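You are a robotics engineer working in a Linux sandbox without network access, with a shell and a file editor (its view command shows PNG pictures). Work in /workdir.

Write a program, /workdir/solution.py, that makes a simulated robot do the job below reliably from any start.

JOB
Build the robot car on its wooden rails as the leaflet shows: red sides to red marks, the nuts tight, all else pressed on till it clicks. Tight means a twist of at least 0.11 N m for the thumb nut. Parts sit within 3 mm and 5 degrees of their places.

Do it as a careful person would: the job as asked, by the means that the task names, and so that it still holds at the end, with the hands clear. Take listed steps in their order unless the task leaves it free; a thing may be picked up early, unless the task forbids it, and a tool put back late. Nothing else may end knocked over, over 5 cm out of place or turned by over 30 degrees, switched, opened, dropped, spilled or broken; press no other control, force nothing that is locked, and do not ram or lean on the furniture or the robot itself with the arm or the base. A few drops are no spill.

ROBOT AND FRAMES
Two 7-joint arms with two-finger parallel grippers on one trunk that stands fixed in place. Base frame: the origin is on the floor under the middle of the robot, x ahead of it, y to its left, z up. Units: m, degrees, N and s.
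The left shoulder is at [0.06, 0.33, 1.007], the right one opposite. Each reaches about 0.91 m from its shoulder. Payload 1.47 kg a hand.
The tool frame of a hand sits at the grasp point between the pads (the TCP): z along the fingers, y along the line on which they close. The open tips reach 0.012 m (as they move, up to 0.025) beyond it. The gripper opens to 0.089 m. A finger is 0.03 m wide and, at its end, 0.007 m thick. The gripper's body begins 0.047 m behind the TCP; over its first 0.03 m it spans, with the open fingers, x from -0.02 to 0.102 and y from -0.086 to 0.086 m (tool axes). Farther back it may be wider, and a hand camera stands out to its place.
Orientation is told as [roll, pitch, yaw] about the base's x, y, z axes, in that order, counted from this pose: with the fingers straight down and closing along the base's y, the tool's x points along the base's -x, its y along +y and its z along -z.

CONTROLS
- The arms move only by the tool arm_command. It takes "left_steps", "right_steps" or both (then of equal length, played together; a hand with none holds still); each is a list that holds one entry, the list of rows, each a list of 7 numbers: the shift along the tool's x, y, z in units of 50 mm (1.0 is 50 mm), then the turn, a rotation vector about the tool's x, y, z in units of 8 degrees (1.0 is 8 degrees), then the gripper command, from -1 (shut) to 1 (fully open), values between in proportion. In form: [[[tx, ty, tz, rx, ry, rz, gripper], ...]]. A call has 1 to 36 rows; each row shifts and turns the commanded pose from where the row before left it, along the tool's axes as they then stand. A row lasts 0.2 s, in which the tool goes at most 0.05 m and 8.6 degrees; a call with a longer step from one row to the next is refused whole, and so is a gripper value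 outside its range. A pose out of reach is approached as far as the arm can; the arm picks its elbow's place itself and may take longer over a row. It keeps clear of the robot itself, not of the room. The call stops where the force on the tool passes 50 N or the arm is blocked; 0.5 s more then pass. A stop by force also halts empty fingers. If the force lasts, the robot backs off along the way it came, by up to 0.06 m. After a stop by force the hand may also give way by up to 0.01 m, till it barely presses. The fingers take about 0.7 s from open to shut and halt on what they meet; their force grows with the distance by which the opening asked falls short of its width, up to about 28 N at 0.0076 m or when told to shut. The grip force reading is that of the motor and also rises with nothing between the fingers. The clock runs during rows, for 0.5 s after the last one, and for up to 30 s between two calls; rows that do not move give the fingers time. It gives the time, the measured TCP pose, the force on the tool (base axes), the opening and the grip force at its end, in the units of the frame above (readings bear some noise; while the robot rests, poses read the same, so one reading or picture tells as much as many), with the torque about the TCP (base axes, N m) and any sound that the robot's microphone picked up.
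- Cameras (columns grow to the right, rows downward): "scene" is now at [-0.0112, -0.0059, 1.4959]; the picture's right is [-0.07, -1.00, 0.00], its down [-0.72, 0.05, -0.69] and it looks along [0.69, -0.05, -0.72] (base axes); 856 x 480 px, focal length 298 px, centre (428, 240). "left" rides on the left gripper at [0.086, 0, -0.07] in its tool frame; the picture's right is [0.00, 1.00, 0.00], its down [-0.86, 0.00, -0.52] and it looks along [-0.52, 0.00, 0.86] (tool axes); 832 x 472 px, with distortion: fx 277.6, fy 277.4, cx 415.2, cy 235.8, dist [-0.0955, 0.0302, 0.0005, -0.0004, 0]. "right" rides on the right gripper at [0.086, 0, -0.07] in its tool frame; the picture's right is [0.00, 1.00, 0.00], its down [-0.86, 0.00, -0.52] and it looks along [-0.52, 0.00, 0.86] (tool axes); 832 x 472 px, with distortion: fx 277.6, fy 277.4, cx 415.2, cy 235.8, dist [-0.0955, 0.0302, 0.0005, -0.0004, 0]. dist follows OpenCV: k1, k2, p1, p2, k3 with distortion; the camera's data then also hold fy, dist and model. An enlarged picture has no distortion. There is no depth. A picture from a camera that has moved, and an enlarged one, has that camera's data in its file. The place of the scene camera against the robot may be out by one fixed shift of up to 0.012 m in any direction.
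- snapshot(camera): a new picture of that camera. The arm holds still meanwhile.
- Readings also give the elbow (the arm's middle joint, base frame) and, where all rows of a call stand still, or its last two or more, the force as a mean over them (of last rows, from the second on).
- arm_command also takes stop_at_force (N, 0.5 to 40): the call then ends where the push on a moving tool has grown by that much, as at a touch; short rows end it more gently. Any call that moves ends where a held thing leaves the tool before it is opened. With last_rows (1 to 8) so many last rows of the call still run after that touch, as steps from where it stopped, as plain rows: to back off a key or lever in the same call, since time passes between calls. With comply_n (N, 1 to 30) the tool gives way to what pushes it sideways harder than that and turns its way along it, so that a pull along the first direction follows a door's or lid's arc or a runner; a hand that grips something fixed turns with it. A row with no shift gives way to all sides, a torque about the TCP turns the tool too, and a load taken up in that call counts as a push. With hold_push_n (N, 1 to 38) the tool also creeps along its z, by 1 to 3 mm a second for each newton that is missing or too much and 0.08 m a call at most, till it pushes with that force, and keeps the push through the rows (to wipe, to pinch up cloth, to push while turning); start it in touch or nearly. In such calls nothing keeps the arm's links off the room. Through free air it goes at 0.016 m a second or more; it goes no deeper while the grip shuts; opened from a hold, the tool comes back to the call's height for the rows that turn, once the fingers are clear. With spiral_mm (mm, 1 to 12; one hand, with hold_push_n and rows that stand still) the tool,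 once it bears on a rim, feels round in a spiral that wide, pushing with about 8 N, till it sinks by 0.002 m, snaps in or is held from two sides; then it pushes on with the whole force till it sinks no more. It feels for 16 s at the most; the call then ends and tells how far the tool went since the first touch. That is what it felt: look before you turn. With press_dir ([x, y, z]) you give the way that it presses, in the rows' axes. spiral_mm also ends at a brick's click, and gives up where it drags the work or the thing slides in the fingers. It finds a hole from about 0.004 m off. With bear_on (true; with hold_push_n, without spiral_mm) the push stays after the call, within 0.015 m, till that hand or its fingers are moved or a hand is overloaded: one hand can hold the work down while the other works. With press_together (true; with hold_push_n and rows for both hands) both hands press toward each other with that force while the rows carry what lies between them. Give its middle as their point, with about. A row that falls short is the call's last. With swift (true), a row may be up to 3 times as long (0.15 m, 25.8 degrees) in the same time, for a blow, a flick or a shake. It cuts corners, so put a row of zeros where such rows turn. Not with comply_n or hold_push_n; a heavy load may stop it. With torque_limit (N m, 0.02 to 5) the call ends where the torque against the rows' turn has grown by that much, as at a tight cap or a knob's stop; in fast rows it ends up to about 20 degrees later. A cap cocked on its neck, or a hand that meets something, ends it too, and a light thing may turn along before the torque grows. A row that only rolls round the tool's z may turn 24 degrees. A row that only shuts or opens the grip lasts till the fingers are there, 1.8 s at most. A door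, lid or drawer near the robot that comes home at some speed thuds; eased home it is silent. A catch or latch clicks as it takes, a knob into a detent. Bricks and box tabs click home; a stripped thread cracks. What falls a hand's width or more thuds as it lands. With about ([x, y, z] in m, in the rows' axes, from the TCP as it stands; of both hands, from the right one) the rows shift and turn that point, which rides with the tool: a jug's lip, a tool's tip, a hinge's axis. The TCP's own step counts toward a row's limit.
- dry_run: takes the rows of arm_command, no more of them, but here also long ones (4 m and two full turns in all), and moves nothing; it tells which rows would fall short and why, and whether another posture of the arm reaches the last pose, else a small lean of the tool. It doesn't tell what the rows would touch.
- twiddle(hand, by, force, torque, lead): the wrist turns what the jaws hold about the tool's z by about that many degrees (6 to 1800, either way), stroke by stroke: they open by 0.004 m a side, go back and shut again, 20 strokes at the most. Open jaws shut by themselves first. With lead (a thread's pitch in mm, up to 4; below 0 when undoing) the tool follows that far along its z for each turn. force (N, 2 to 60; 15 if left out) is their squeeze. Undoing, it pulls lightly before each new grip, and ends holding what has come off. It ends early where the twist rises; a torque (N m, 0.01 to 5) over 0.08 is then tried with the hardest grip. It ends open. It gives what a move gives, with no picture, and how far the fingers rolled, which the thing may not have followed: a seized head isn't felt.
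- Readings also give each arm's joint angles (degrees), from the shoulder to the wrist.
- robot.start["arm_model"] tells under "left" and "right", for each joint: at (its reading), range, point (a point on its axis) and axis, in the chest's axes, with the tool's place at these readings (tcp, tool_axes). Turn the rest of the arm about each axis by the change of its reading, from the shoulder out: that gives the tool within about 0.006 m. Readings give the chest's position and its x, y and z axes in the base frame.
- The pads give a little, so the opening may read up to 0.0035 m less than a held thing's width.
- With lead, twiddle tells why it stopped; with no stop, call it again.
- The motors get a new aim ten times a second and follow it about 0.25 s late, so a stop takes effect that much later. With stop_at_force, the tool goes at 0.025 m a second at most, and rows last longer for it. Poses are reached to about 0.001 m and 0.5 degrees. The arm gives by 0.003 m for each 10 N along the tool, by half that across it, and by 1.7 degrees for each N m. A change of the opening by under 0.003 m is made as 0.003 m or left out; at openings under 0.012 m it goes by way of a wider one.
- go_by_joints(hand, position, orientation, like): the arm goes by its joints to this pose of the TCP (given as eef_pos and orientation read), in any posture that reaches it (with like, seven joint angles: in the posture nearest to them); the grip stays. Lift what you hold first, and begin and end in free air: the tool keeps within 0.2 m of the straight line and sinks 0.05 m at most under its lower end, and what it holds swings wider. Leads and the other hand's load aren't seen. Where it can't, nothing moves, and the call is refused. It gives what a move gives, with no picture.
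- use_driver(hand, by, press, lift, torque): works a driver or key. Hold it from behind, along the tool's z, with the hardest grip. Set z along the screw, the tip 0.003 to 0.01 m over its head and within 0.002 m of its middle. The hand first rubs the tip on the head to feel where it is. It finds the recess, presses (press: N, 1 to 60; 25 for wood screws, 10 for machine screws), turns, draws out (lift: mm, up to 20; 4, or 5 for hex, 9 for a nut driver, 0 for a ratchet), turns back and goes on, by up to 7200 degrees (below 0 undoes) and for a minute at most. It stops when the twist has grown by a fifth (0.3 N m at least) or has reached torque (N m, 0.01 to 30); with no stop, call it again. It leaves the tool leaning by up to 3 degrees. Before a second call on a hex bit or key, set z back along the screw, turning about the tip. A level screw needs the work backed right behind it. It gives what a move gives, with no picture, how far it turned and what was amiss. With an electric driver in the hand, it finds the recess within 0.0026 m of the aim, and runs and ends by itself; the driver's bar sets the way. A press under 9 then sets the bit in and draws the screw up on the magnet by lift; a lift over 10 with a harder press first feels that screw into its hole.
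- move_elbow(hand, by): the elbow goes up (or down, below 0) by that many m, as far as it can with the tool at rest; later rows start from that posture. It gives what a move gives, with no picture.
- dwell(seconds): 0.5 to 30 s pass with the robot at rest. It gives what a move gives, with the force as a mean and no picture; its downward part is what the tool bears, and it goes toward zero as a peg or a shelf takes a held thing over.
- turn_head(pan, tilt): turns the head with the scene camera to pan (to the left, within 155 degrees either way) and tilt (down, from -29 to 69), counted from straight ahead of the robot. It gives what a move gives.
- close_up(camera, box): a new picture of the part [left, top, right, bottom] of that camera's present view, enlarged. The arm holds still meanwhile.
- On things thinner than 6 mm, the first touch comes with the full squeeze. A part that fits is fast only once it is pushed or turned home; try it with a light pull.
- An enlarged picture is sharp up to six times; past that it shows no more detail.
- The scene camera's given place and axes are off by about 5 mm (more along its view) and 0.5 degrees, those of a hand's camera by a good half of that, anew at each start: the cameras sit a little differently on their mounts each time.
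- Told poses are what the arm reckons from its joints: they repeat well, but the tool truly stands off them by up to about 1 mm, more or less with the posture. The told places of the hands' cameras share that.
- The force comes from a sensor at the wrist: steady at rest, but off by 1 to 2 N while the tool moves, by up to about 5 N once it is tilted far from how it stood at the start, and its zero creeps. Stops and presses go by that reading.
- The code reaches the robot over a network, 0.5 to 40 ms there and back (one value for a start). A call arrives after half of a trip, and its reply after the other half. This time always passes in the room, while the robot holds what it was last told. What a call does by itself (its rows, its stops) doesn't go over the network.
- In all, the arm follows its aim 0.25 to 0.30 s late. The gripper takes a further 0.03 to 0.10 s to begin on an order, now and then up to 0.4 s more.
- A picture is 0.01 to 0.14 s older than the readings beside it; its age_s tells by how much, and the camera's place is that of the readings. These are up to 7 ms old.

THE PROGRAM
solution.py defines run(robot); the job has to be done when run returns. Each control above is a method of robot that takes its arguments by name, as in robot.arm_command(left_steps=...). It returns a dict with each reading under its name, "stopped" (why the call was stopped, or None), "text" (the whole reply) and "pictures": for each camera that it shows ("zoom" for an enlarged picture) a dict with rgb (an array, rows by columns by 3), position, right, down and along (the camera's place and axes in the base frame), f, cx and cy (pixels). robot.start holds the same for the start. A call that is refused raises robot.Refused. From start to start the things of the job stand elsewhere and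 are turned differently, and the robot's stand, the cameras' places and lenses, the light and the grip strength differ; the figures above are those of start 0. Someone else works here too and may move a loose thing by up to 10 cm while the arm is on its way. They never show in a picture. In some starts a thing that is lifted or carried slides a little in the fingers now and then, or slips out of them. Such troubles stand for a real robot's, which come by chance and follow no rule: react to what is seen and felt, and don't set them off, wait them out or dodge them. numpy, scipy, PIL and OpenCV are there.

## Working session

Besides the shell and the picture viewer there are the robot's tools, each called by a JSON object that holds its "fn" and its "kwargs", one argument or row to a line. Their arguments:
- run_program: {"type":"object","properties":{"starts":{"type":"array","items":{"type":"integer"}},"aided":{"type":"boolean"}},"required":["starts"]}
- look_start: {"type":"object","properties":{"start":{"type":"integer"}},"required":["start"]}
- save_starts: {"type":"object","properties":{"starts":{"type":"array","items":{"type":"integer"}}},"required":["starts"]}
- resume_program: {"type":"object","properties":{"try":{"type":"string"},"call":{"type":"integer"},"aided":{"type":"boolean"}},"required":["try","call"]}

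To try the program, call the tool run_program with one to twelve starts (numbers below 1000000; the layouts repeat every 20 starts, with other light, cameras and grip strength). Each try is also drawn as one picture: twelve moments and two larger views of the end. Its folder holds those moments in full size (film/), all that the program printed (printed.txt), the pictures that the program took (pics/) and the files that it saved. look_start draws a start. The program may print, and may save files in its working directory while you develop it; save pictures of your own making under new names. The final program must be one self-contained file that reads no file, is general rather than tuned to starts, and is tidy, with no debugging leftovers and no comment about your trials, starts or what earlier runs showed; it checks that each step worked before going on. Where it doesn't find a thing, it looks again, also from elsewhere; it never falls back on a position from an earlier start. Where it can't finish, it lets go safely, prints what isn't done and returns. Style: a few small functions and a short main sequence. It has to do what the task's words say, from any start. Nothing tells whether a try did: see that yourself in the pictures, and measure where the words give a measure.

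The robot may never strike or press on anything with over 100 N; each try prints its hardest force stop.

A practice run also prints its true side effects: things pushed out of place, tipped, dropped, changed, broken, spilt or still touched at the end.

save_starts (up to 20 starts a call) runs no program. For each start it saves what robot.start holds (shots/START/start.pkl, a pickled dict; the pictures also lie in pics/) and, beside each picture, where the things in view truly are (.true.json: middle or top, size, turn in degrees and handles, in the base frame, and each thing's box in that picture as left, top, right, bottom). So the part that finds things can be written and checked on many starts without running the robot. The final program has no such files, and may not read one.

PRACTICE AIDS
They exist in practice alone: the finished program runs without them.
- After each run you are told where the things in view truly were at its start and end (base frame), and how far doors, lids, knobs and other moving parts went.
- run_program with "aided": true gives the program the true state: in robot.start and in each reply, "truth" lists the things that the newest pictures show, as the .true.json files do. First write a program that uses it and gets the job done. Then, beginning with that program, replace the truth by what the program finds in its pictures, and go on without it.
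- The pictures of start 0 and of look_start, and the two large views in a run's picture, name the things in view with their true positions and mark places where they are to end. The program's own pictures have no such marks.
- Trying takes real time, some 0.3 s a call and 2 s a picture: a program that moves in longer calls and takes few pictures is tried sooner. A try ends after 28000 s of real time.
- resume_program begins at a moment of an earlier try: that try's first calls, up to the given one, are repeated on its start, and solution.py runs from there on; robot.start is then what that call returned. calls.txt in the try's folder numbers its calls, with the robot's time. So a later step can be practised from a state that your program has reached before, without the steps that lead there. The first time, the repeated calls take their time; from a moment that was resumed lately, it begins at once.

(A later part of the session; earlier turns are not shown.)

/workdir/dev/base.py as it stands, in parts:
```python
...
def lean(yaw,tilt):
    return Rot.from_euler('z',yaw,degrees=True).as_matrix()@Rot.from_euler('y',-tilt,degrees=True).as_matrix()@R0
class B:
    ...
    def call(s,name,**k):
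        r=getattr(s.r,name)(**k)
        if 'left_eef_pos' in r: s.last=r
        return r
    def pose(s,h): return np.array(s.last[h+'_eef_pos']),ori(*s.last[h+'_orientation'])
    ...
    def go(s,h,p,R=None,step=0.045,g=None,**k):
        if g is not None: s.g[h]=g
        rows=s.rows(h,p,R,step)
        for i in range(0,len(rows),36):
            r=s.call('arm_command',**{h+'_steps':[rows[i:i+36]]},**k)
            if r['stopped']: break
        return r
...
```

View /workdir/runs/003_start0/pics/022_right.png

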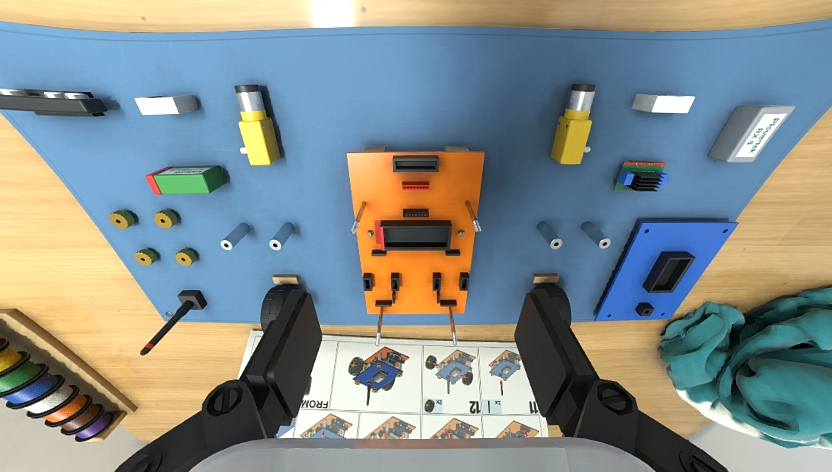

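View /workdir/runs/003_start0/pics/026_right.png

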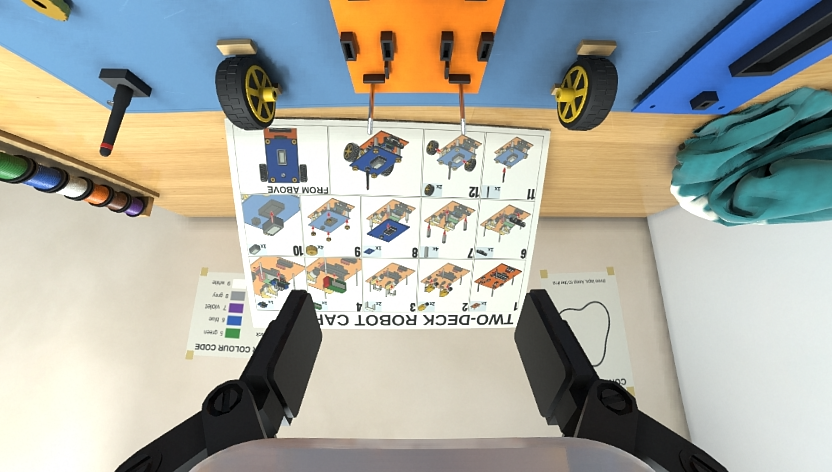

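```bash
cd /workdir; cat >> dev/base.py <<'EOF'
    def campose(s,h):
        p,R=s.pose(h)
        C=np.array([[0,1,0],[-0.8563,0,-0.5163],[-0.5163,0,0.8563]]).T
        return p+R@[0.086,0,-0.07],R@C
    def pix(s,h,P):
        c,A=s.campose(h); q=A.T@(np.array(P)-c); x,y=q[:2]/q[2]; r2=x*x+y*y
        k=1-0.0955*r2+0.0302*r2*r2
        return 415.2+277.6*x*k,235.8+277.4*y*k,q[2]
    def zoom(s,h,P,half,name=None):
        u,v,d=s.pix(h,P); w=max(69,half/d*277.6*832/472); hh=w*472/832
        box=[int(max(0,u-w)),int(max(0,v-hh)),int(min(832,u+w)),int(min(472,v+hh))]
        r=s.call('close_up',camera=h,box=box)
        if name: s.save(name,r['pictures']['zoom'],h)
        return r['pictures']['zoom']
    def save(s,name,pic,h):
        import json
        from PIL import Image
        Image.fromarray(pic['rgb']).save(name+'.png')
        d={k:(np.asarray(v).tolist()) for k,v in pic.items() if k!='rgb'}
        if h!='scene': d['tcp']=s.last[h+'_eef_pos']; d['ori']=s.last[h+'_orientation']
        json.dump(d,open(name+'.json','w'))
    def aim(s,h,P,dist,yaw,tilt):
        R=lean(yaw,tilt); al=R@[-0.5163,0,0.8563]
        return s.go(h,np.array(P)-al*dist-R@[0.086,0,-0.07],R)
EOF
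cat dev/base.py > solution.py; cat >> solution.py <<'EOF'
def run(robot):
    b=B(robot)
    h='right'
    r=b.go(h,(0.76,-0.055,0.98),lean(0,45))
    b.save('leaf',b.call('snapshot',camera=h)['pictures'][h],h)
    for i,box in enumerate([[215,100,385,200],[385,100,555,200],[225,175,395,275],[385,175,555,275],[235,240,405,340],[385,240,555,340]]):
        b.save(f'leaf{i}',b.call('close_up',camera=h,box=box)['pictures']['zoom'],h)
    C=(0.72,-0.055,0.78)
    for i,(yaw,tilt,d) in enumerate([(0,0,0.23),(0,-25,0.23),(50,0,0.23),(90,0,0.23),(0,25,0.25)]):
        r=b.aim(h,C,d,yaw,tilt); print(r['stopped'],b.pose(h)[0],r['right_orientation'],r['right_joint angles'])
        b.zoom(h,C,0.1,f'ch{i}')
        for j,x in enumerate((0.65,0.70,0.745,0.785)):
            b.zoom(h,(x,-0.055,0.78),0.036,f'ch{i}_{j}')
    parts=dict(motorR=(0.606,-0.195,0.762),strapR=(0.587,-0.26,0.763),head=(0.586,-0.355,0.764),pack=(0.652,-0.27,0.765),nut=(0.697,-0.32,0.757),spacer=(0.712,-0.24,0.769),wheelR=(0.80,-0.21,0.785),ant=(0.80,-0.33,0.79))
    for i,(yaw,tilt) in enumerate([(0,10),(70,0)]):
      for n,P in parts.items():
        r=b.aim(h,P,0.22 if n not in('ant','wheelR') else 0.26,yaw,tilt); print(n,r['stopped'],b.pose(h)[0],r['right_orientation'],r['right_joint angles'])
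        b.zoom(h,P,0.03 if n not in('ant','wheelR') else 0.055,f'{n}{i}')
    b.go(h,(0.5,-0.4,1.0),lean(0,0))
    h='left'
    parts=dict(motorL=(0.606,0.085,0.762),driver=(0.652,0.16,0.764),module=(0.6,0.25,0.76),deck=(0.774,0.235,0.77),wheelL=(0.80,0.10,0.785))
    for i,(yaw,tilt) in enumerate([(0,10),(-70,0),(0,-25)]):
      for n,P in parts.items():
        r=b.aim(h,P,0.22 if n not in('deck','wheelL') else 0.26,yaw,tilt); print(n,r['stopped'],b.pose(h)[0],r['left_orientation'],r['left_joint angles'])
        b.zoom(h,P,dict(deck=0.085,wheelL=0.055).get(n,0.03),f'{n}{i}')
EOF
```

```text
(no output)
```

{"fn": "run_program", "kwargs": {
  "starts": [0]
}}

```text
start 0: the program ran to its end; ended at 75 s after 101 calls; force stops 0; side effects: none; picture: runs/004_start0/film.png
truly, at the start (base frame, m): gear motor middle [0.607, 0.085, 0.762], turned 177.0 degrees; gear motor middle [0.606, -0.195, 0.762], turned 3.0 degrees; long spacer middle [0.712, 0.08, 0.769], turned -90.0 degrees; long spacer middle [0.712, -0.19, 0.769], turned -90.0 degrees; long spacer middle [0.712, 0.13, 0.769], turned -90.0 degrees; long spacer middle [0.712, -0.24, 0.769], turned -90.0 degrees; upper deck middle [0.774, 0.235, 0.77], turned -90.0 degrees; motor strap middle [0.587, 0.15, 0.763], turned -90.0 degrees; motor strap middle [0.587, -0.26, 0.763], turned -90.0 degrees; green power pack middle [0.652, -0.27, 0.765], turned -90.0 degrees; motor driver unit middle [0.652, 0.16, 0.764], turned -90.0 degrees; headlight bar middle [0.586, -0.355, 0.764], turned -90.0 degrees; thumb nut middle [0.747, -0.32, 0.757], turned -90.0 degrees; thumb nut middle [0.747, -0.37, 0.757], turned -90.0 degrees; thumb nut middle [0.697, -0.32, 0.757], turned -90.0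 degrees; thumb nut middle [0.697, -0.37, 0.757], turned -90.0 degrees
truly, at the end (base frame, m): gear motor middle [0.607, 0.085, 0.762], turned 177.0 degrees; gear motor middle [0.606, -0.195, 0.762], turned 3.0 degrees; long spacer middle [0.712, 0.08, 0.769], turned -90.0 degrees; long spacer middle [0.712, -0.19, 0.769], turned -90.0 degrees; long spacer middle [0.712, 0.13, 0.769], turned -90.0 degrees; long spacer middle [0.712, -0.24, 0.769], turned -90.0 degrees; upper deck middle [0.774, 0.235, 0.77], turned -90.0 degrees; motor strap middle [0.587, 0.15, 0.763], turned -90.0 degrees; motor strap middle [0.587, -0.26, 0.763], turned -90.0 degrees; green power pack middle [0.652, -0.27, 0.765], turned -90.0 degrees; motor driver unit middle [0.652, 0.16, 0.764], turned -90.0 degrees; headlight bar middle [0.586, -0.355, 0.764], turned -90.0 degrees; thumb nut middle [0.747, -0.32, 0.757], turned -90.0 degrees; thumb nut middle [0.747, -0.37, 0.757], turned -90.0 degrees; thumb nut middle [0.697, -0.32, 0.757], turned -90.0 degrees; thumb nut middle [0.697, -0.37, 0.757], turned -90.0 degrees
.0, -0.1] [-30.1, 82.1, 104.4, 71.7, -93.3, 98.3, -138.3]
ant None [ 0.7258 -0.3284  0.9331] [0.1, -10.1, 0.2] [-42.6, 82.8, 106.1, 75.2, -92.5, 98.9, -147.4]
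motorR None [ 0.6519 -0.2672  0.902 ] [-1.6, -3.9, 40.3] [-46.7, 85.6, 105.9, 91.0, -87.1, 102.0, -175.2]
strapR None [ 0.6509 -0.2676  0.902 ] [-1.6, -4.0, 40.8] [-46.0, 88.6, 108.7, 91.3, -90.1, 104.8, -175.5]
head None [ 0.651  -0.2677  0.9019] [-1.6, -4.0, 40.8] [-46.0, 88.6, 108.6, 91.2, -90.1, 104.8, -175.5]
pack None [ 0.6509 -0.2677  0.9018] [-1.6, -4.0, 40.8] [-46.0, 88.6, 108.6, 91.2, -90.1, 104.8, -175.5]
nut None [ 0.6509 -0.2676  0.9019] [-1.6, -4.0, 40.8] [-46.0, 88.6, 108.6, 91.2, -90.1, 104.8, -175.5]
spacer None [ 0.6509 -0.2676  0.9019] [-1.6, -4.0, 40.8] [-46.0, 88.6, 108.6, 91.2, -90.1, 104.8, -175.5]
wheelR None [ 0.6509 -0.2676  0.9019] [-1.6, -4.0, 40.8] [-46.0, 88.6, 108.6, 91.2, -90.1, 104.8, -175.5]
ant None [ 0.6509 -0.2676  0.9019] [-1.6, -4.0, 40.8] [-46.0, 88.6, 108.6, 91.2, -90.1, 104.8, -175.5]
motorL None [0.5586 0.0845 0.8742] [0.0, -10.1, 0.0] [39.4, 16.8, -12.6, 114.8, -1.7, 39.8, -151.2]
driver None [0.6041 0.1601 0.8755] [0.0, -10.1, 0.0] [30.5, 18.9, -13.2, 111.8, 1.7, 40.1, -162.8]
module None [0.5529 0.2496 0.8716] [0.0, -9.8, 0.0] [25.0, 7.2, -15.4, 128.5, 0.4, 35.0, -170.5]
deck None [0.6996 0.2352 0.9127] [0.0, -10.1, -0.1] [21.0, 30.4, -15.4, 88.5, 7.9, 52.1, -176.0]
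wheelL None [0.726  0.1013 0.926 ] [0.2, -10.1, 0.0] [27.1, 43.7, -11.7, 64.2, 5.2, 63.3, -162.7]
motorL None [0.6251 0.1071 0.8909] [1.1, -2.1, -54.2] [-27.6, 86.1, 105.1, 85.9, -88.5, 103.3, -175.3]
driver None [0.6263 0.1112 0.8899] [1.1, -2.1, -53.7] [-28.1, 86.1, 105.0, 86.1, -88.4, 103.1, -175.2]
module None [0.6263 0.1112 0.8899] [1.1, -2.1, -53.7] [-28.1, 86.1, 105.0, 86.1, -88.4, 103.2, -175.2]
deck None [0.6263 0.1113 0.8899] [1.1, -2.1, -53.7] [-28.1, 86.1, 105.0, 86.1, -88.4, 103.2, -175.2]
wheelL None [0.6263 0.1112 0.8899] [1.1, -2.1, -53.7] [-28.1, 86.1, 105.0, 86.1, -88.4, 103.2, -175.2]
motorL None [0.6278 0.0891 0.8825] [-1.5, 21.9, -7.4] [7.8, 79.4, 95.4, 23.6, -78.7, 120.8, -150.8]
driver None [0.6292 0.0922 0.8827] [-1.6, 21.9, -6.9] [7.2, 79.4, 95.5, 24.0, -78.5, 120.7, -150.5]
module None [0.6249 0.249  0.879 ] [0.2, 24.8, -0.1] [-23.2, 83.3, 101.7, 53.4, -76.8, 124.3, -143.4]
deck None [0.6522 0.2474 0.8879] [0.1, 25.0, -0.1] [-3.3, 78.5, 94.6, 19.4, -82.1, 126.1, -160.0]
wheelL None [0.6521 0.2472 0.8889] [0.1, 24.9, 0.0] [-3.4, 78.4, 94.6, 19.7, -81.9, 126.1, -159.8]
```

```bash
cd /workdir; cat runs/004_start0/printed.txt | head -14; ls runs/004_start0 | tr '\n' ' '; cat > dev/mont.py <<'EOF'
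import sys
from PIL import Image
# usage: mont.py out cols scale rot files...
out,cols,sc,rot=sys.argv[1],int(sys.argv[2]),float(sys.argv[3]),int(sys.argv[4])
ims=[Image.open(f).convert('RGB').rotate(rot,expand=True) for f in sys.argv[5:]]
w,h=int(max(i.width for i in ims)*sc),int(max(i.height for i in ims)*sc)
W=Image.new('RGB',(w*cols,h*((len(ims)+cols-1)//cols)))
for k,i in enumerate(ims): W.paste(i.resize((int(i.width*sc),int(i.height*sc)),Image.LANCZOS),((k%cols)*w,(k//cols)*h))
W.save(out)
EOF
cd runs/004_start0; python3 ../../dev/mont.py /tmp/m.png 2 1 180 leaf5.png leaf4.png leaf3.png leaf2.png leaf1.png leaf0.png
```

```text
None [ 0.6877 -0.0548  0.9062] [0.0, -0.2, 0.3] [35.7, 51.7, -24.5, 53.3, 19.4, 78.1, -164.4]
None [ 0.6958 -0.0554  0.9067] [0.3, 3.6, 0.1] [26.1, 69.0, -20.7, 19.0, 20.8, 96.4, -160.5]
None [ 0.698  -0.0742  0.9073] [0.4, 0.9, 37.2] [-2.6, 75.0, 88.7, 43.6, -78.1, 100.7, -175.3]
None [ 0.6976 -0.0743  0.907 ] [0.4, 0.9, 38.0] [-2.5, 79.7, 100.5, 44.0, -89.8, 105.5, -175.5]
None [ 0.6194 -0.0544  0.892 ] [0.1, -25.2, 0.0] [-31.0, 83.8, 100.0, 105.3, -105.7, 91.0, -106.5]
motorR None [ 0.5583 -0.1956  0.8745] [0.0, -9.9, -0.2] [-53.2, 88.8, 104.9, 117.7, -91.0, 98.4, -115.9]
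strapR None [ 0.5395 -0.2589  0.8751] [0.0, -10.1, 0.2] [-64.9, 91.1, 106.5, 124.7, -90.2, 99.0, -121.2]
head None [ 0.5384 -0.3552  0.8755] [0.0, -10.0, -0.2] [-77.5, 93.8, 107.5, 125.9, -90.3, 99.7, -132.7]
pack None [ 0.6045 -0.2715  0.8764] [-0.2, -9.8, 0.3] [-58.1, 89.6, 104.9, 110.9, -92.2, 97.9, -128.2]
nut None [ 0.6485 -0.3184  0.8692] [0.0, -10.1, -0.1] [-57.5, 90.1, 103.8, 101.9, -94.4, 96.3, -136.4]
spacer None [ 0.6649 -0.2411  0.8814] [-0.2, -10.1, -0.2] [-45.7, 87.5, 103.5, 95.2, -94.1, 96.9, -130.9]
wheelR None [ 0.7262 -0.2108  0.9262] [0.5, -10.0, -0.1] [-30.1, 82.1, 104.4, 71.7, -93.3, 98.3, -138.3]
ant None [ 0.7258 -0.3284  0.9331] [0.1, -10.1, 0.2] [-42.6, 82.8, 106.1, 75.2, -92.5, 98.9, -147.4]
motorR None [ 0.6519 -0.2672  0.902 ] [-1.6, -3.9, 40.3] [-46.7, 85.6, 105.9, 91.0, -87.1, 102.0, -175.2]
ant0.json ant0.png ant1.json ant1.png calls.txt ch0.json ch0.png ch0_0.json ch0_0.png ch0_1.json ch0_1.png ch0_2.json ch0_2.png ch0_3.json ch0_3.png ch1.json ch1.png ch1_0.json ch1_0.png ch1_1.json ch1_1.png ch1_2.json ch1_2.png ch1_3.json ch1_3.png ch2.json ch2.png ch2_0.json ch2_0.png ch2_1.json ch2_1.png ch2_2.json ch2_2.png ch2_3.json ch2_3.png ch3.json ch3.png ch3_0.json ch3_0.png ch3_1.json ch3_1.png ch3_2.json ch3_2.png ch3_3.json ch3_3.png ch4.json ch4.png ch4_0.json ch4_0.png ch4_1.json ch4_1.png ch4_2.json ch4_2.png ch4_3.json ch4_3.png deck0.json deck0.png deck1.json deck1.png deck2.json deck2.png driver0.json driver0.png driver1.json driver1.png driver2.json driver2.png film film.png head0.json head0.png head1.json head1.png leaf.json leaf.png leaf0.json leaf0.png leaf1.json leaf1.png leaf2.json leaf2.png leaf3.json leaf3.png leaf4.json leaf4.png leaf5.json leaf5.png module0.json module0.png module1.json module1.png module2.json module2.png motorL0.json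 motorL0.png motorL1.json motorL1.png motorL2.json motorL2.png motorR0.json motorR0.png motorR1.json motorR1.png nut0.json nut0.png nut1.json nut1.png pack0.json pack0.png pack1.json pack1.png pics printed.txt solution.py spacer0.json spacer0.png spacer1.json spacer1.png strapR0.json strapR0.png strapR1.json strapR1.png wheelL0.json wheelL0.png wheelL1.json wheelL1.png wheelL2.json wheelL2.png wheelR0.json wheelR0.png wheelR1.json wheelR1.png 
```

View /tmp/m.png

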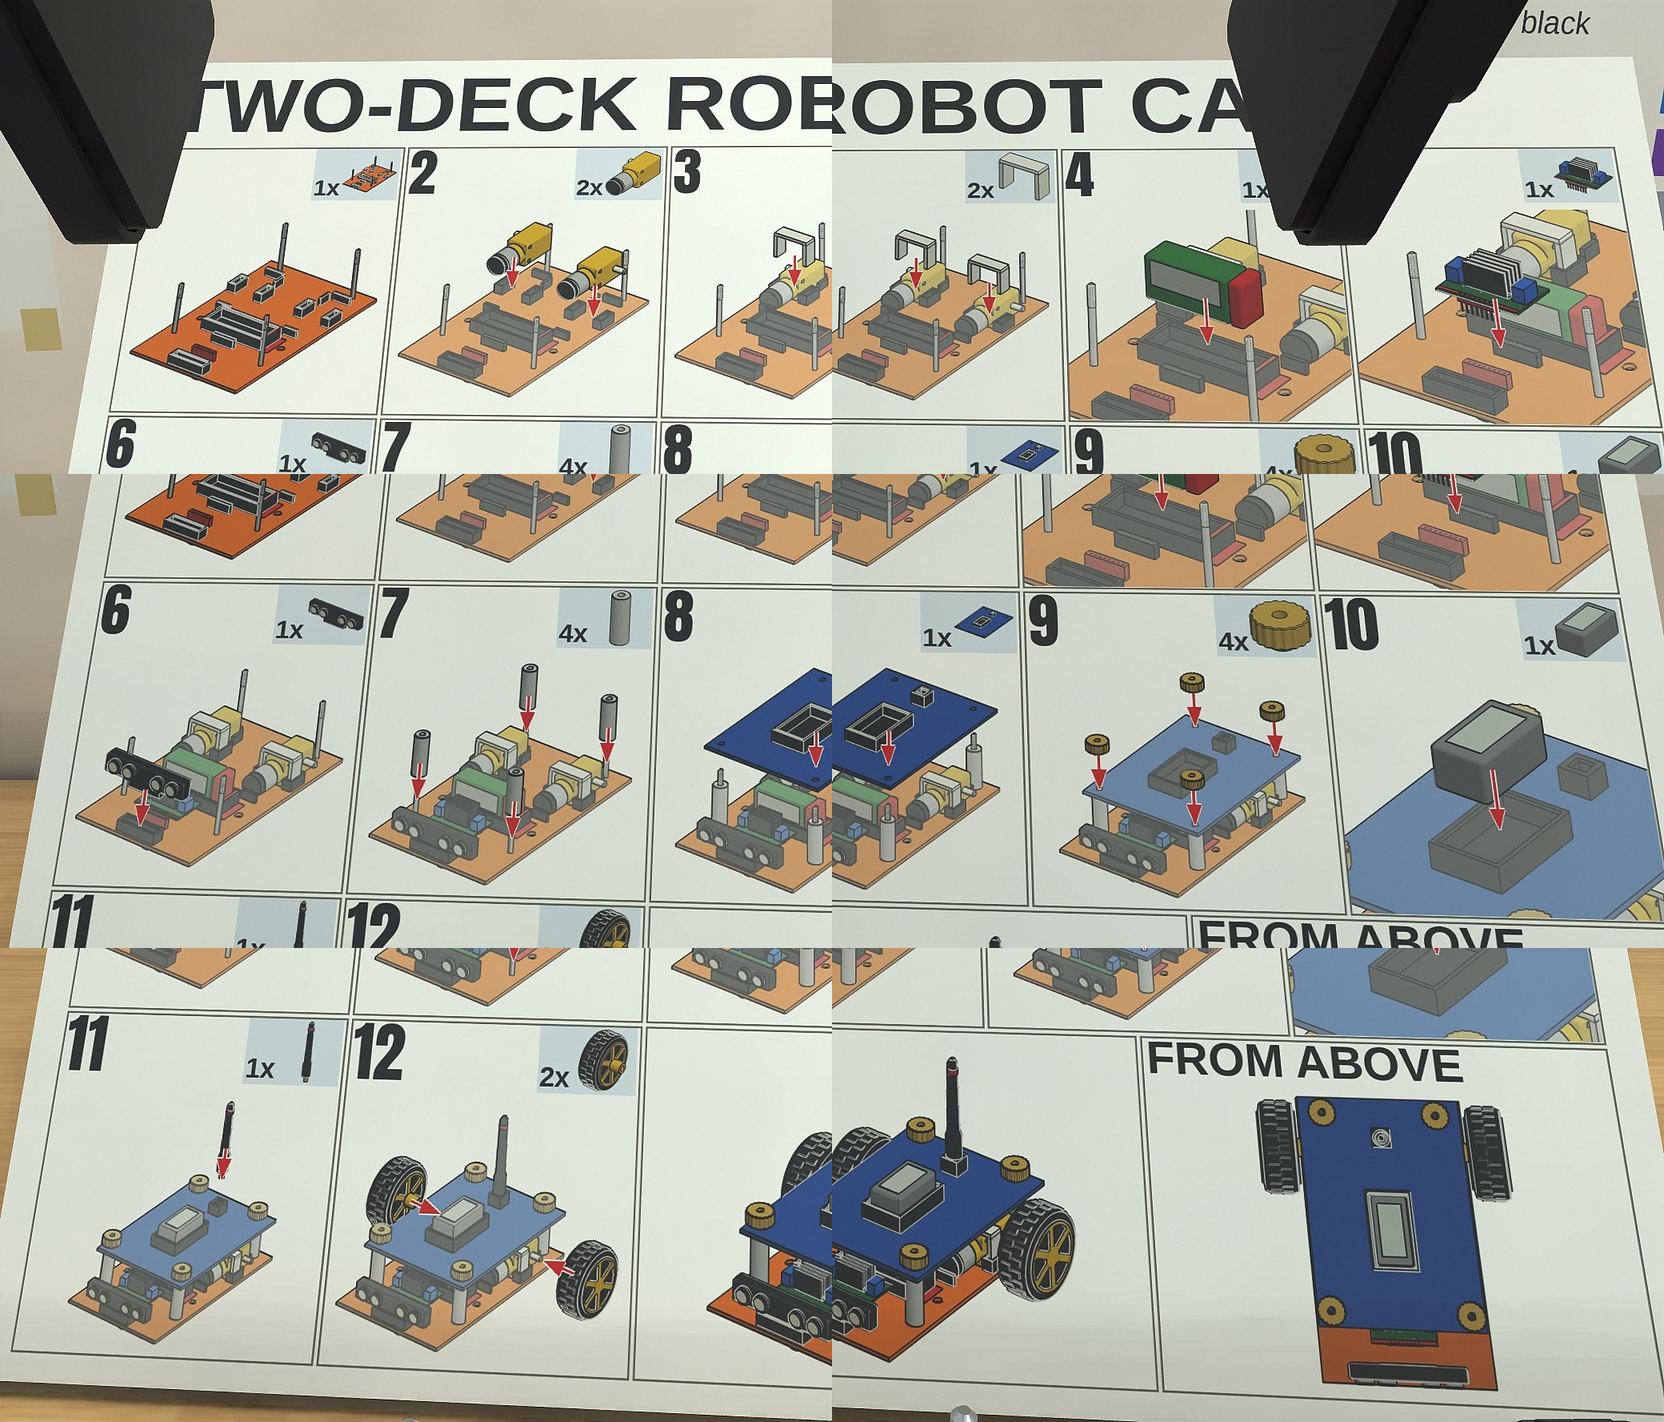

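```bash
cd /workdir/runs/004_start0; python3 ../../dev/mont.py /tmp/m.png 2 1 180 ch0_3.png ch0_2.png ch0_1.png ch0_0.png ch4.png ch2.png;  python3 ../../dev/mont.py /tmp/m2.png 3 0.7 180 motorR0.png strapR0.png head0.png pack0.png nut0.png spacer0.png wheelR0.png ant0.png driver0.png module0.png deck0.png wheelL0.png
```

```text
(no output)
```

View /tmp/m.png

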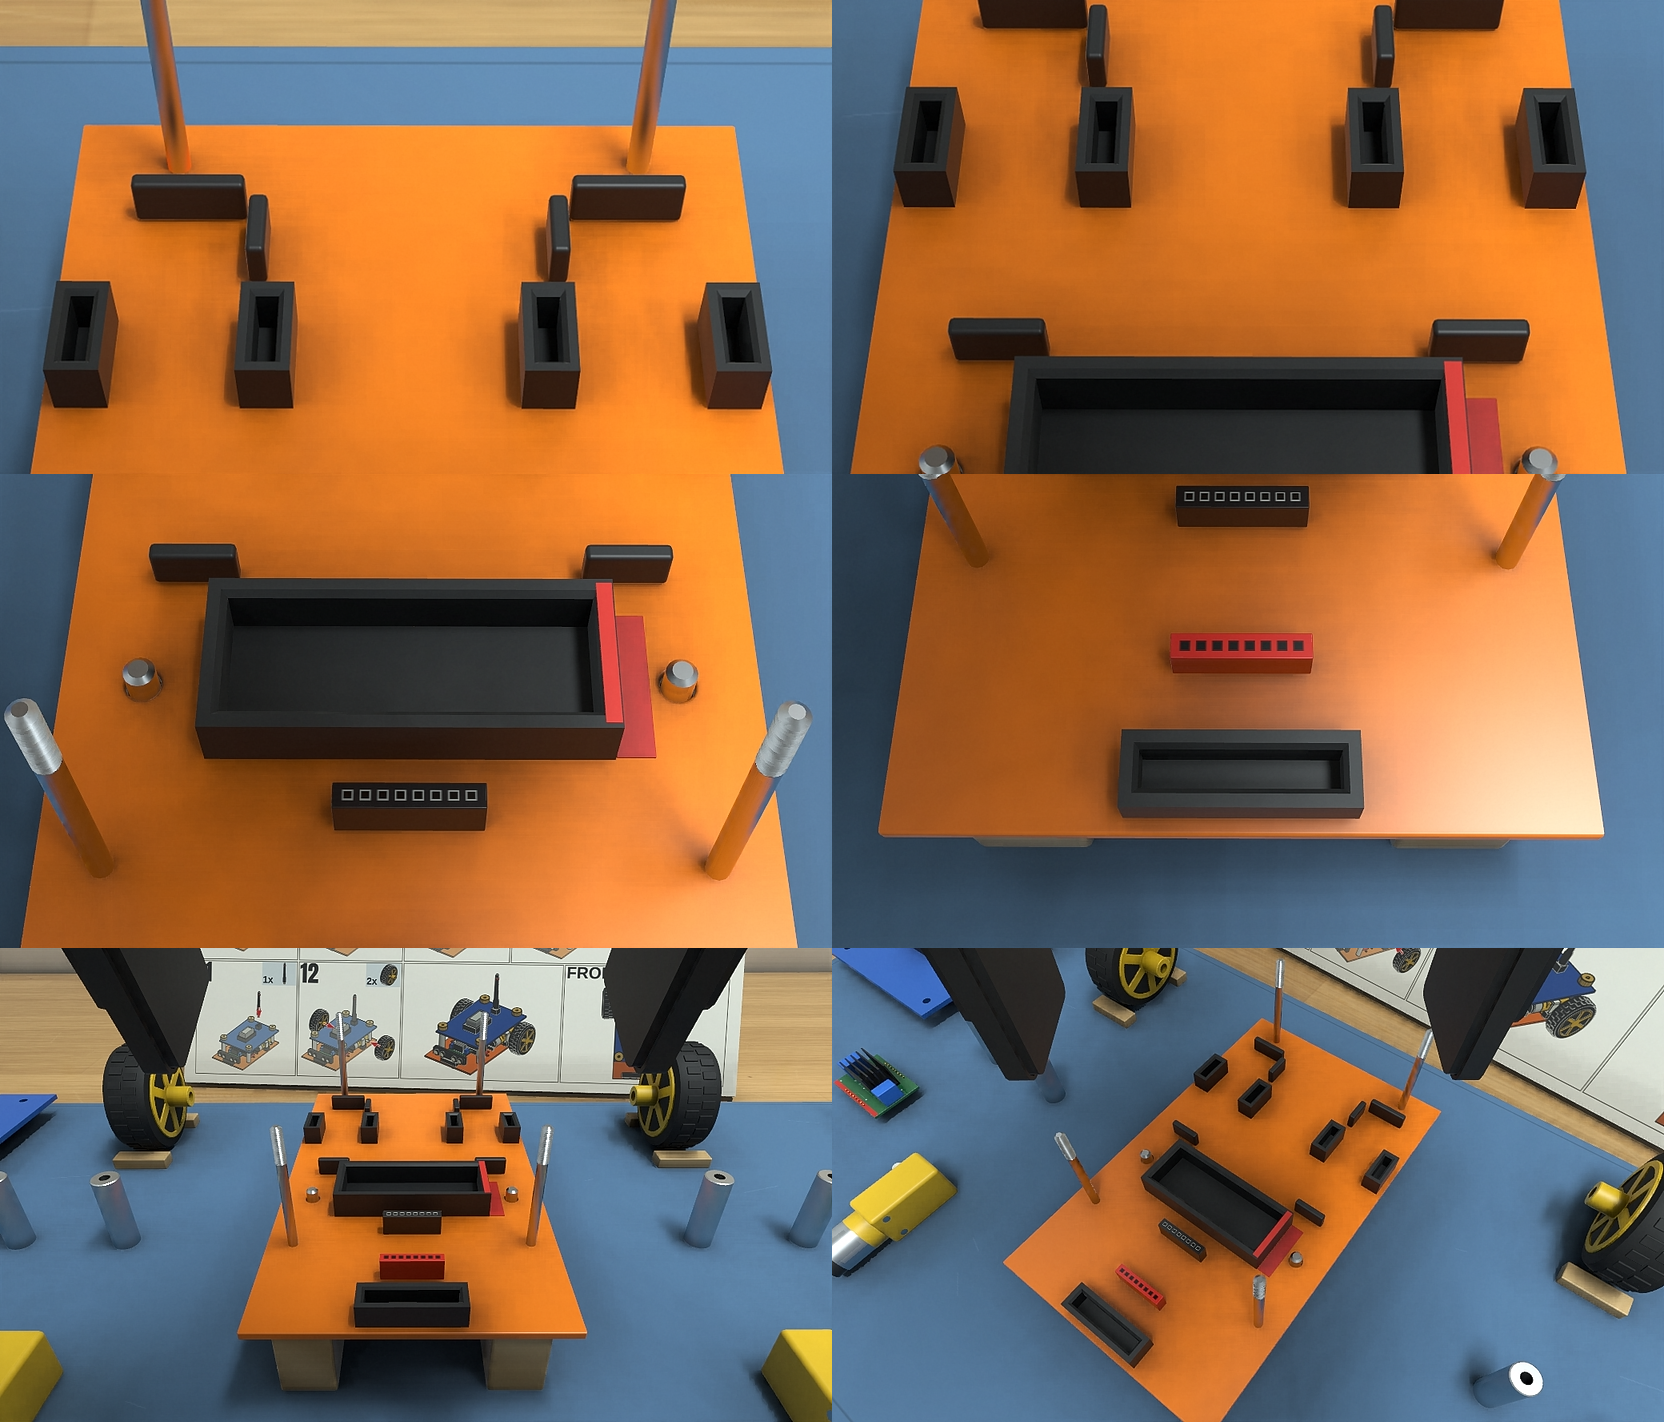

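View /tmp/m2.png

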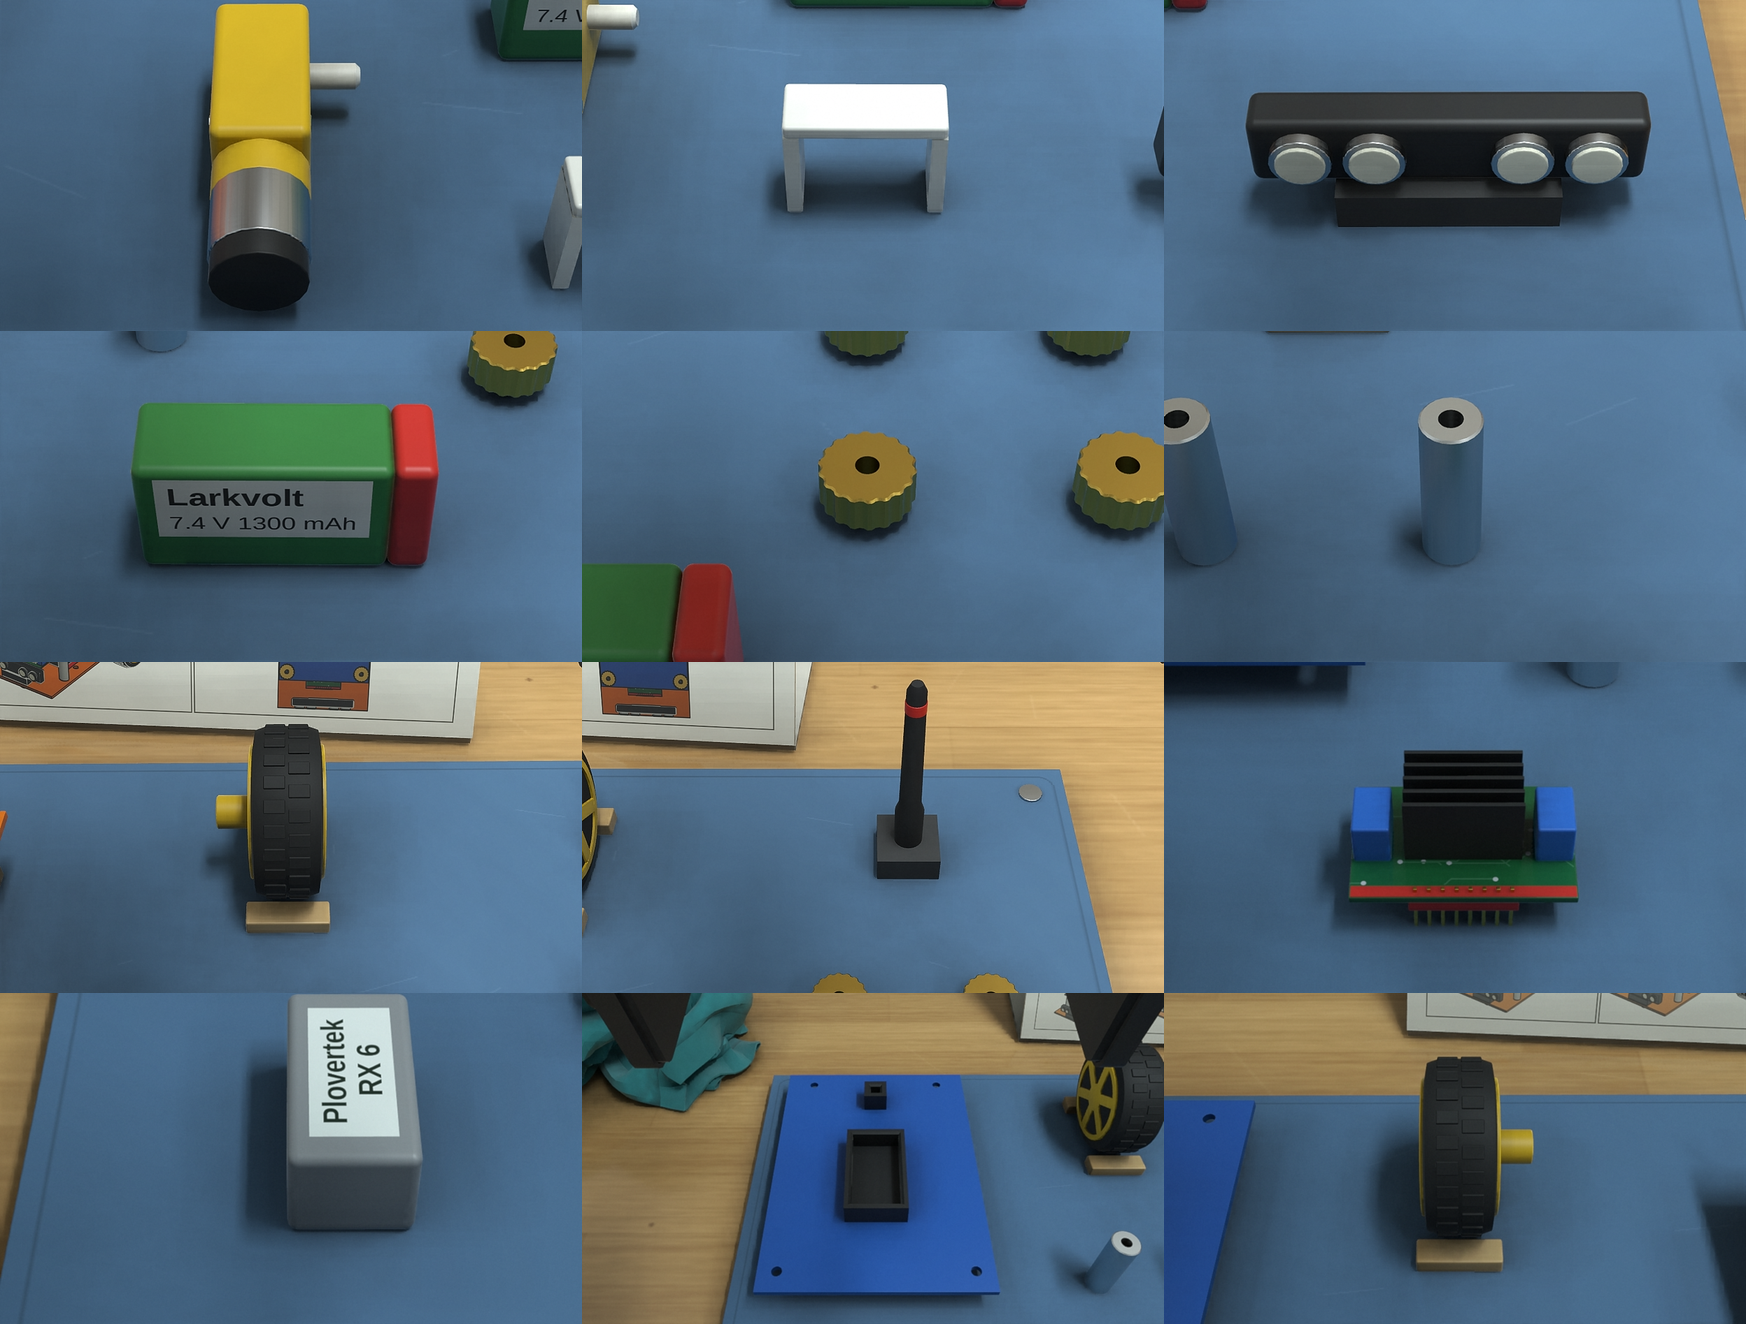

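```bash
cd /workdir; cat > dev/base.py <<'EOF'
import numpy as np, time, json
from PIL import Image
from scipy.spatial.transform import Rotation as Rot
np.set_printoptions(precision=4,suppress=True,linewidth=200)
R0=np.diag([-1.,1.,-1.])
def ori(r=0,p=0,y=0): return Rot.from_euler('xyz',[r,p,y],degrees=True).as_matrix()@R0
def rot(a,d): return Rot.from_euler(a,d,degrees=True).as_matrix()
def lean(yaw,tilt,spin=0):
    return rot('z',yaw)@rot('y',-tilt)@np.diag([1.,-1,-1])@rot('z',spin)
class B:
    def __init__(s,robot):
        s.r=robot; s.last=dict(robot.start); s.g={'left':1,'right':1}
    def call(s,name,**k):
        r=getattr(s.r,name)(**k)
        if 'left_eef_pos' in r: s.last=r
        return r
    def pose(s,h): return np.array(s.last[h+'_eef_pos']),ori(*s.last[h+'_orientation'])
    def rows(s,h,p,R,step=0.045,astep=7.5,g=None,start=None,n=None):
        p0,Ra=start or s.pose(h)
        if R is None: R=Ra
        rv=Rot.from_matrix(Ra.T@R).as_rotvec(); d=np.array(p)-p0
        n=n or max(1,int(np.ceil(max(np.linalg.norm(d)/step,np.degrees(np.linalg.norm(rv))/astep))))
        g=s.g[h] if g is None else g
        out=[]
        for i in range(n):
            Ri=Ra@Rot.from_rotvec(rv*i/n).as_matrix()
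            out.append([*(Ri.T@d/n/0.05),*(np.degrees(rv)/n/8),g])
        return [[float(x) for x in r] for r in out]
    def go(s,h,p,R=None,step=0.045,g=None,**k):
        if g is not None: s.g[h]=g
        rows=s.rows(h,p,R,step)
        for i in range(0,len(rows),36):
            r=s.call('arm_command',**{h+'_steps':[rows[i:i+36]]},**k)
            if r['stopped']: break
        return r
    def grip(s,h,gap,n=2):
        s.g[h]=float(np.clip(gap/0.089*2-1,-1,1))
        return s.call('arm_command',**{h+'_steps':[[[0,0,0,0,0,0,s.g[h]]]*n]})
    def dry(s,h,p,R):
        return s.r.dry_run(**{h+'_steps':[s.rows(h,p,R,n=1)]})
    def campose(s,h):
        p,R=s.pose(h)
        C=np.array([[0,1,0],[-0.8563,0,-0.5163],[-0.5163,0,0.8563]]).T
        return p+R@[0.086,0,-0.07],R@C
    def pix(s,h,P):
        c,A=s.campose(h); q=A.T@(np.array(P)-c); x,y=q[:2]/q[2]; r2=x*x+y*y
        k=1-0.0955*r2+0.0302*r2*r2
        return 415.2+277.6*x*k,235.8+277.4*y*k,q[2]
    def zoom(s,h,P,half,name=None):
        u,v,d=s.pix(h,P); w=max(69,half/d*277.6*832/472); hh=w*472/832
        box=[int(max(0,u-w)),int(max(0,v-hh)),int(min(832,u+w)),int(min(472,v+hh))]
        try: r=s.call('close_up',camera=h,box=box)
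        except s.r.Refused as e: print(name,e); return
        if name: s.save(name,r['pictures']['zoom'],h)
        return r['pictures']['zoom']
    def snap(s,h,name):
        s.save(name,s.call('snapshot',camera=h)['pictures'][h],h)
    def save(s,name,pic,h):
        Image.fromarray(pic['rgb']).save(name+'.png')
        d={k:(np.asarray(v).tolist()) for k,v in pic.items() if k!='rgb'}
        d['hand']=h; d['state']={k:v for k,v in s.last.items() if k.startswith(('left_','right_'))}
        json.dump(d,open(name+'.json','w'))
    def aim(s,h,P,dist,yaw,tilt,spin=0):
        R=lean(yaw,tilt,spin); al=R@[-0.5163,0,0.8563]
        p=np.array(P)-al*dist-R@[0.086,0,-0.07]
        t=s.dry(h,p,R)['text']
        if 'every row' not in t: print('skip',P,yaw,tilt,spin,t[:90]); return None
        return s.go(h,p,R)
    def flip(s):
        for h,y in(('left',0.3),('right',-0.35)):
            s.go(h,(0.45,y,1.05),ori())
        rows=[[0,0,0,0,0,22.5/8,1]]*8
        s.call('arm_command',left_steps=[rows],right_steps=[rows])
    def show(s,h,tag=''):
        r=s.last
        print(tag,h,'t',r['clock'],'p',r[h+'_eef_pos'],r[h+'_orientation'],'F',r[h+'_wrist_force'],'T',r[h+'_wrist_torque'],'gap',r[h+'_finger_gap'],r[h+'_grip_force'],'q',r[h+'_joint angles'],r['stopped'],{k:v for k,v in r.items() if not k.startswith(('left_','right_','chest','head','text','pict','clock','stopped','truth','arm_model')) and 'joints allow' not in k})
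EOF
cat dev/base.py > solution.py; cat >> solution.py <<'EOF'
def run(robot):
    b=B(robot)
    b.flip(); b.show('left'); b.show('right')
    C=(0.72,-0.055,0.78)
    PR=dict(motorR=(0.606,-0.195,0.762),strapR=(0.587,-0.26,0.763),head=(0.586,-0.355,0.764),pack=(0.652,-0.27,0.765),nut=(0.697,-0.32,0.757),spacer=(0.712,-0.24,0.769),wheelR=(0.80,-0.21,0.785),ant=(0.81,-0.335,0.79))
    PL=dict(motorL=(0.606,0.085,0.762),driver=(0.652,0.16,0.764),module=(0.61,0.24,0.76),deck=(0.774,0.235,0.77),wheelL=(0.80,0.10,0.785))
    for h,sg,parts in(('right',1,PR),('left',-1,PL)):
        H=h[0].upper()
        b.go(h,(0.62,-0.055-sg*0.12,0.95),lean(0,25)); b.show(h)
        for g in (0.089,0.06,0.04,0.02,0.005,0.089):
            b.grip(h,g); b.show(h)
            b.snap(h,f'fing{H}_{int(g*1000)}')
            p,R=b.pose(h)
            for k in(-1,1): b.zoom(h,p+R@[0,k*g/2,0],0.028,f'fing{H}_{int(g*1000)}_{k}')
        for i,(yaw,tilt,spin,d) in enumerate([(0,30,0,0.24),(sg*20,20,0,0.24),(sg*20,55,0,0.24),(sg*20,30,70,0.24),(sg*20,30,-70,0.24)]):
            if not b.aim(h,C,d,yaw,tilt,spin): continue
            b.show(h)
            b.zoom(h,C,0.11,f'ch{H}{i}')
            for j,x in enumerate((0.65,0.70,0.745,0.785)):
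                b.zoom(h,(x,-0.055,0.78),0.036,f'ch{H}{i}_{j}')
        b.go(h,(0.62,-0.055-sg*0.12,0.95),lean(0,25))
        for i,(yaw,tilt,spin) in enumerate([(0,30,0),(0,25,80),(0,25,-80),(0,60,0)]):
            b.go(h,(0.62,-0.055-sg*0.2,0.95),lean(0,25))
            for n,P in parts.items():
                big=n in('ant','wheelR','wheelL','deck')
                if not b.aim(h,P,0.27 if big else 0.22,yaw,tilt,spin): continue
                b.show(h,n)
                b.zoom(h,P,dict(deck=0.085).get(n,0.05 if big else 0.03),f'{n}{i}')
        b.go(h,(0.5,-sg*0.4,1.0),lean(0,25))
EOF
```

```text
(no output)
```

{"fn": "run_program", "kwargs": {
  "starts": [0]
}}

```text
start 0: the program ran to its end; ended at 199 s after 273 calls; force stops 0; side effects: pressed on wally- with the arm or base; picture: runs/005_start0/film.png
truly, at the start (base frame, m): gear motor middle [0.607, 0.085, 0.762], turned 177.0 degrees; gear motor middle [0.606, -0.195, 0.762], turned 3.0 degrees; long spacer middle [0.712, 0.08, 0.769], turned -90.0 degrees; long spacer middle [0.712, -0.19, 0.769], turned -90.0 degrees; long spacer middle [0.712, 0.13, 0.769], turned -90.0 degrees; long spacer middle [0.712, -0.24, 0.769], turned -90.0 degrees; upper deck middle [0.774, 0.235, 0.77], turned -90.0 degrees; motor strap middle [0.587, 0.15, 0.763], turned -90.0 degrees; motor strap middle [0.587, -0.26, 0.763], turned -90.0 degrees; green power pack middle [0.652, -0.27, 0.765], turned -90.0 degrees; motor driver unit middle [0.652, 0.16, 0.764], turned -90.0 degrees; headlight bar middle [0.586, -0.355, 0.764], turned -90.0 degrees; thumb nut middle [0.747, -0.32, 0.757], turned -90.0 degrees; thumb nut middle [0.747, -0.37, 0.757], turned -90.0 degrees; thumb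 nut middle [0.697, -0.32, 0.757], turned -90.0 degrees; thumb nut middle [0.697, -0.37, 0.757], turned -90.0 degrees
truly, at the end (base frame, m): gear motor middle [0.607, 0.085, 0.762], turned 177.0 degrees; gear motor middle [0.606, -0.195, 0.762], turned 3.0 degrees; long spacer middle [0.712, 0.08, 0.769], turned -90.0 degrees; long spacer middle [0.712, -0.19, 0.769], turned -90.0 degrees; long spacer middle [0.712, 0.13, 0.769], turned -90.0 degrees; long spacer middle [0.712, -0.24, 0.769], turned -90.0 degrees; upper deck middle [0.774, 0.235, 0.77], turned -90.0 degrees; motor strap middle [0.587, 0.15, 0.763], turned -90.0 degrees; motor strap middle [0.587, -0.26, 0.763], turned -90.0 degrees; green power pack middle [0.652, -0.27, 0.765], turned -90.0 degrees; motor driver unit middle [0.652, 0.16, 0.764], turned -90.0 degrees; headlight bar middle [0.586, -0.355, 0.764], turned -90.0 degrees; thumb nut middle [0.747, -0.32, 0.757], turned -90.0 degrees; thumb nut middle [0.747, -0.37, 0.757], turned -90.0 degrees; thumb nut middle [0.697, -0.32, 0.757], turned -90.0 degrees; thumb nut middle [0.697, -0.37, 0.757], turned -90.0 degrees
-99.1] F [0.2, 0.8, -0.4] T [-0.09, -0.03, -0.07] gap 0.0887 0.0 q [149.0, -20.0, -122.4, 125.8, -57.4, 30.9, 148.9] None {'hardest press of base, trunk or arm so far': '133 N', 'stops so far': 2}
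driver left t 175.1 p [0.6073, 0.1863, 0.8738] [24.6, 4.1, -99.4] F [-0.1, 0.5, -0.6] T [-0.07, -0.08, -0.06] gap 0.0887 0.0 q [141.6, -23.1, -124.9, 122.9, -55.1, 28.2, 136.3] None {'hardest press of base, trunk or arm so far': '133 N', 'stops so far': 2}
module left t 176.7 p [0.5634, 0.2671, 0.8689] [24.8, 4.2, -99.3] F [0.0, 0.4, -0.4] T [-0.03, -0.05, -0.04] gap 0.0887 0.1 q [117.9, -12.5, -113.5, 137.4, -45.4, 16.7, 122.5] None {'hardest press of base, trunk or arm so far': '133 N', 'stops so far': 2}
deck left t 178.4 p [0.7144, 0.2892, 0.9192] [24.5, 4.1, -98.9] F [0.2, 0.5, -0.3] T [-0.06, -0.04, -0.05] gap 0.0887 0.0 q [138.1, -35.8, -125.7, 100.8, -48.8, 39.1, 114.8] None {'hardest press of base, trunk or arm so far': '133 N', 'stops so far': 2}
wheelL left t 181.0 p [0.7409, 0.1545, 0.9354] [24.7, 4.2, -98.8] F [0.3, 0.5, -0.4] T [-0.04, -0.02, -0.06] gap 0.0887 0.0 q [160.0, -42.1, -130.2, 85.0, -52.3, 49.1, 125.1] None {'hardest press of base, trunk or arm so far': '133 N', 'stops so far': 2}
motorL left t 186.6 p [0.5164, 0.0847, 0.8453] [0.1, 59.8, -180.0] F [0.8, 1.5, -1.4] T [-0.07, -0.2, -0.23] gap 0.0887 0.0 q [154.7, -22.7, -116.4, 141.3, -125.9, 53.9, 139.5] None {'hardest press of base, trunk or arm so far': '133 N', 'stops so far': 2}
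driver left t 188.0 p [0.5634, 0.1602, 0.848] [0.3, 59.8, -179.9] F [0.9, 1.5, -1.4] T [-0.07, -0.2, -0.24] gap 0.0887 0.1 q [143.3, -21.2, -119.8, 139.8, -138.4, 43.6, 141.2] None {'hardest press of base, trunk or arm so far': '133 N', 'stops so far': 2}
module left t 190.3 p [0.5222, 0.2388, 0.8432] [-0.5, 60.4, 179.5] F [0.5, 2.0, -1.4] T [-0.1, -0.22, -0.29] gap 0.0887 0.1 q [128.3, -6.3, -114.6, 150.3, -154.7, 36.4, 160.7] None {'hardest press of base, trunk or arm so far': '133 N', 'stops so far': 2}
deck left t 192.9 p [0.6605, 0.2361, 0.8955] [0.3, 60.0, -179.6] F [0.7, 1.6, -1.5] T [-0.07, -0.23, -0.24] gap 0.0887 0.0 q [138.3, -24.9, -127.6, 123.3, -142.4, 27.5, 132.4] None {'hardest press of base, trunk or arm so far': '133 N', 'stops so far': 2}
wheelL left t 194.6 p [0.687, 0.101, 0.9121] [0.2, 59.9, -179.5] F [0.7, 1.4, -1.3] T [-0.05, -0.19, -0.22] gap 0.0887 0.0 q [156.7, -34.5, -127.0, 112.3, -122.8, 40.6, 116.1] None {'hardest press of base, trunk or arm so far': '133 N', 'stops so far': 2}
```

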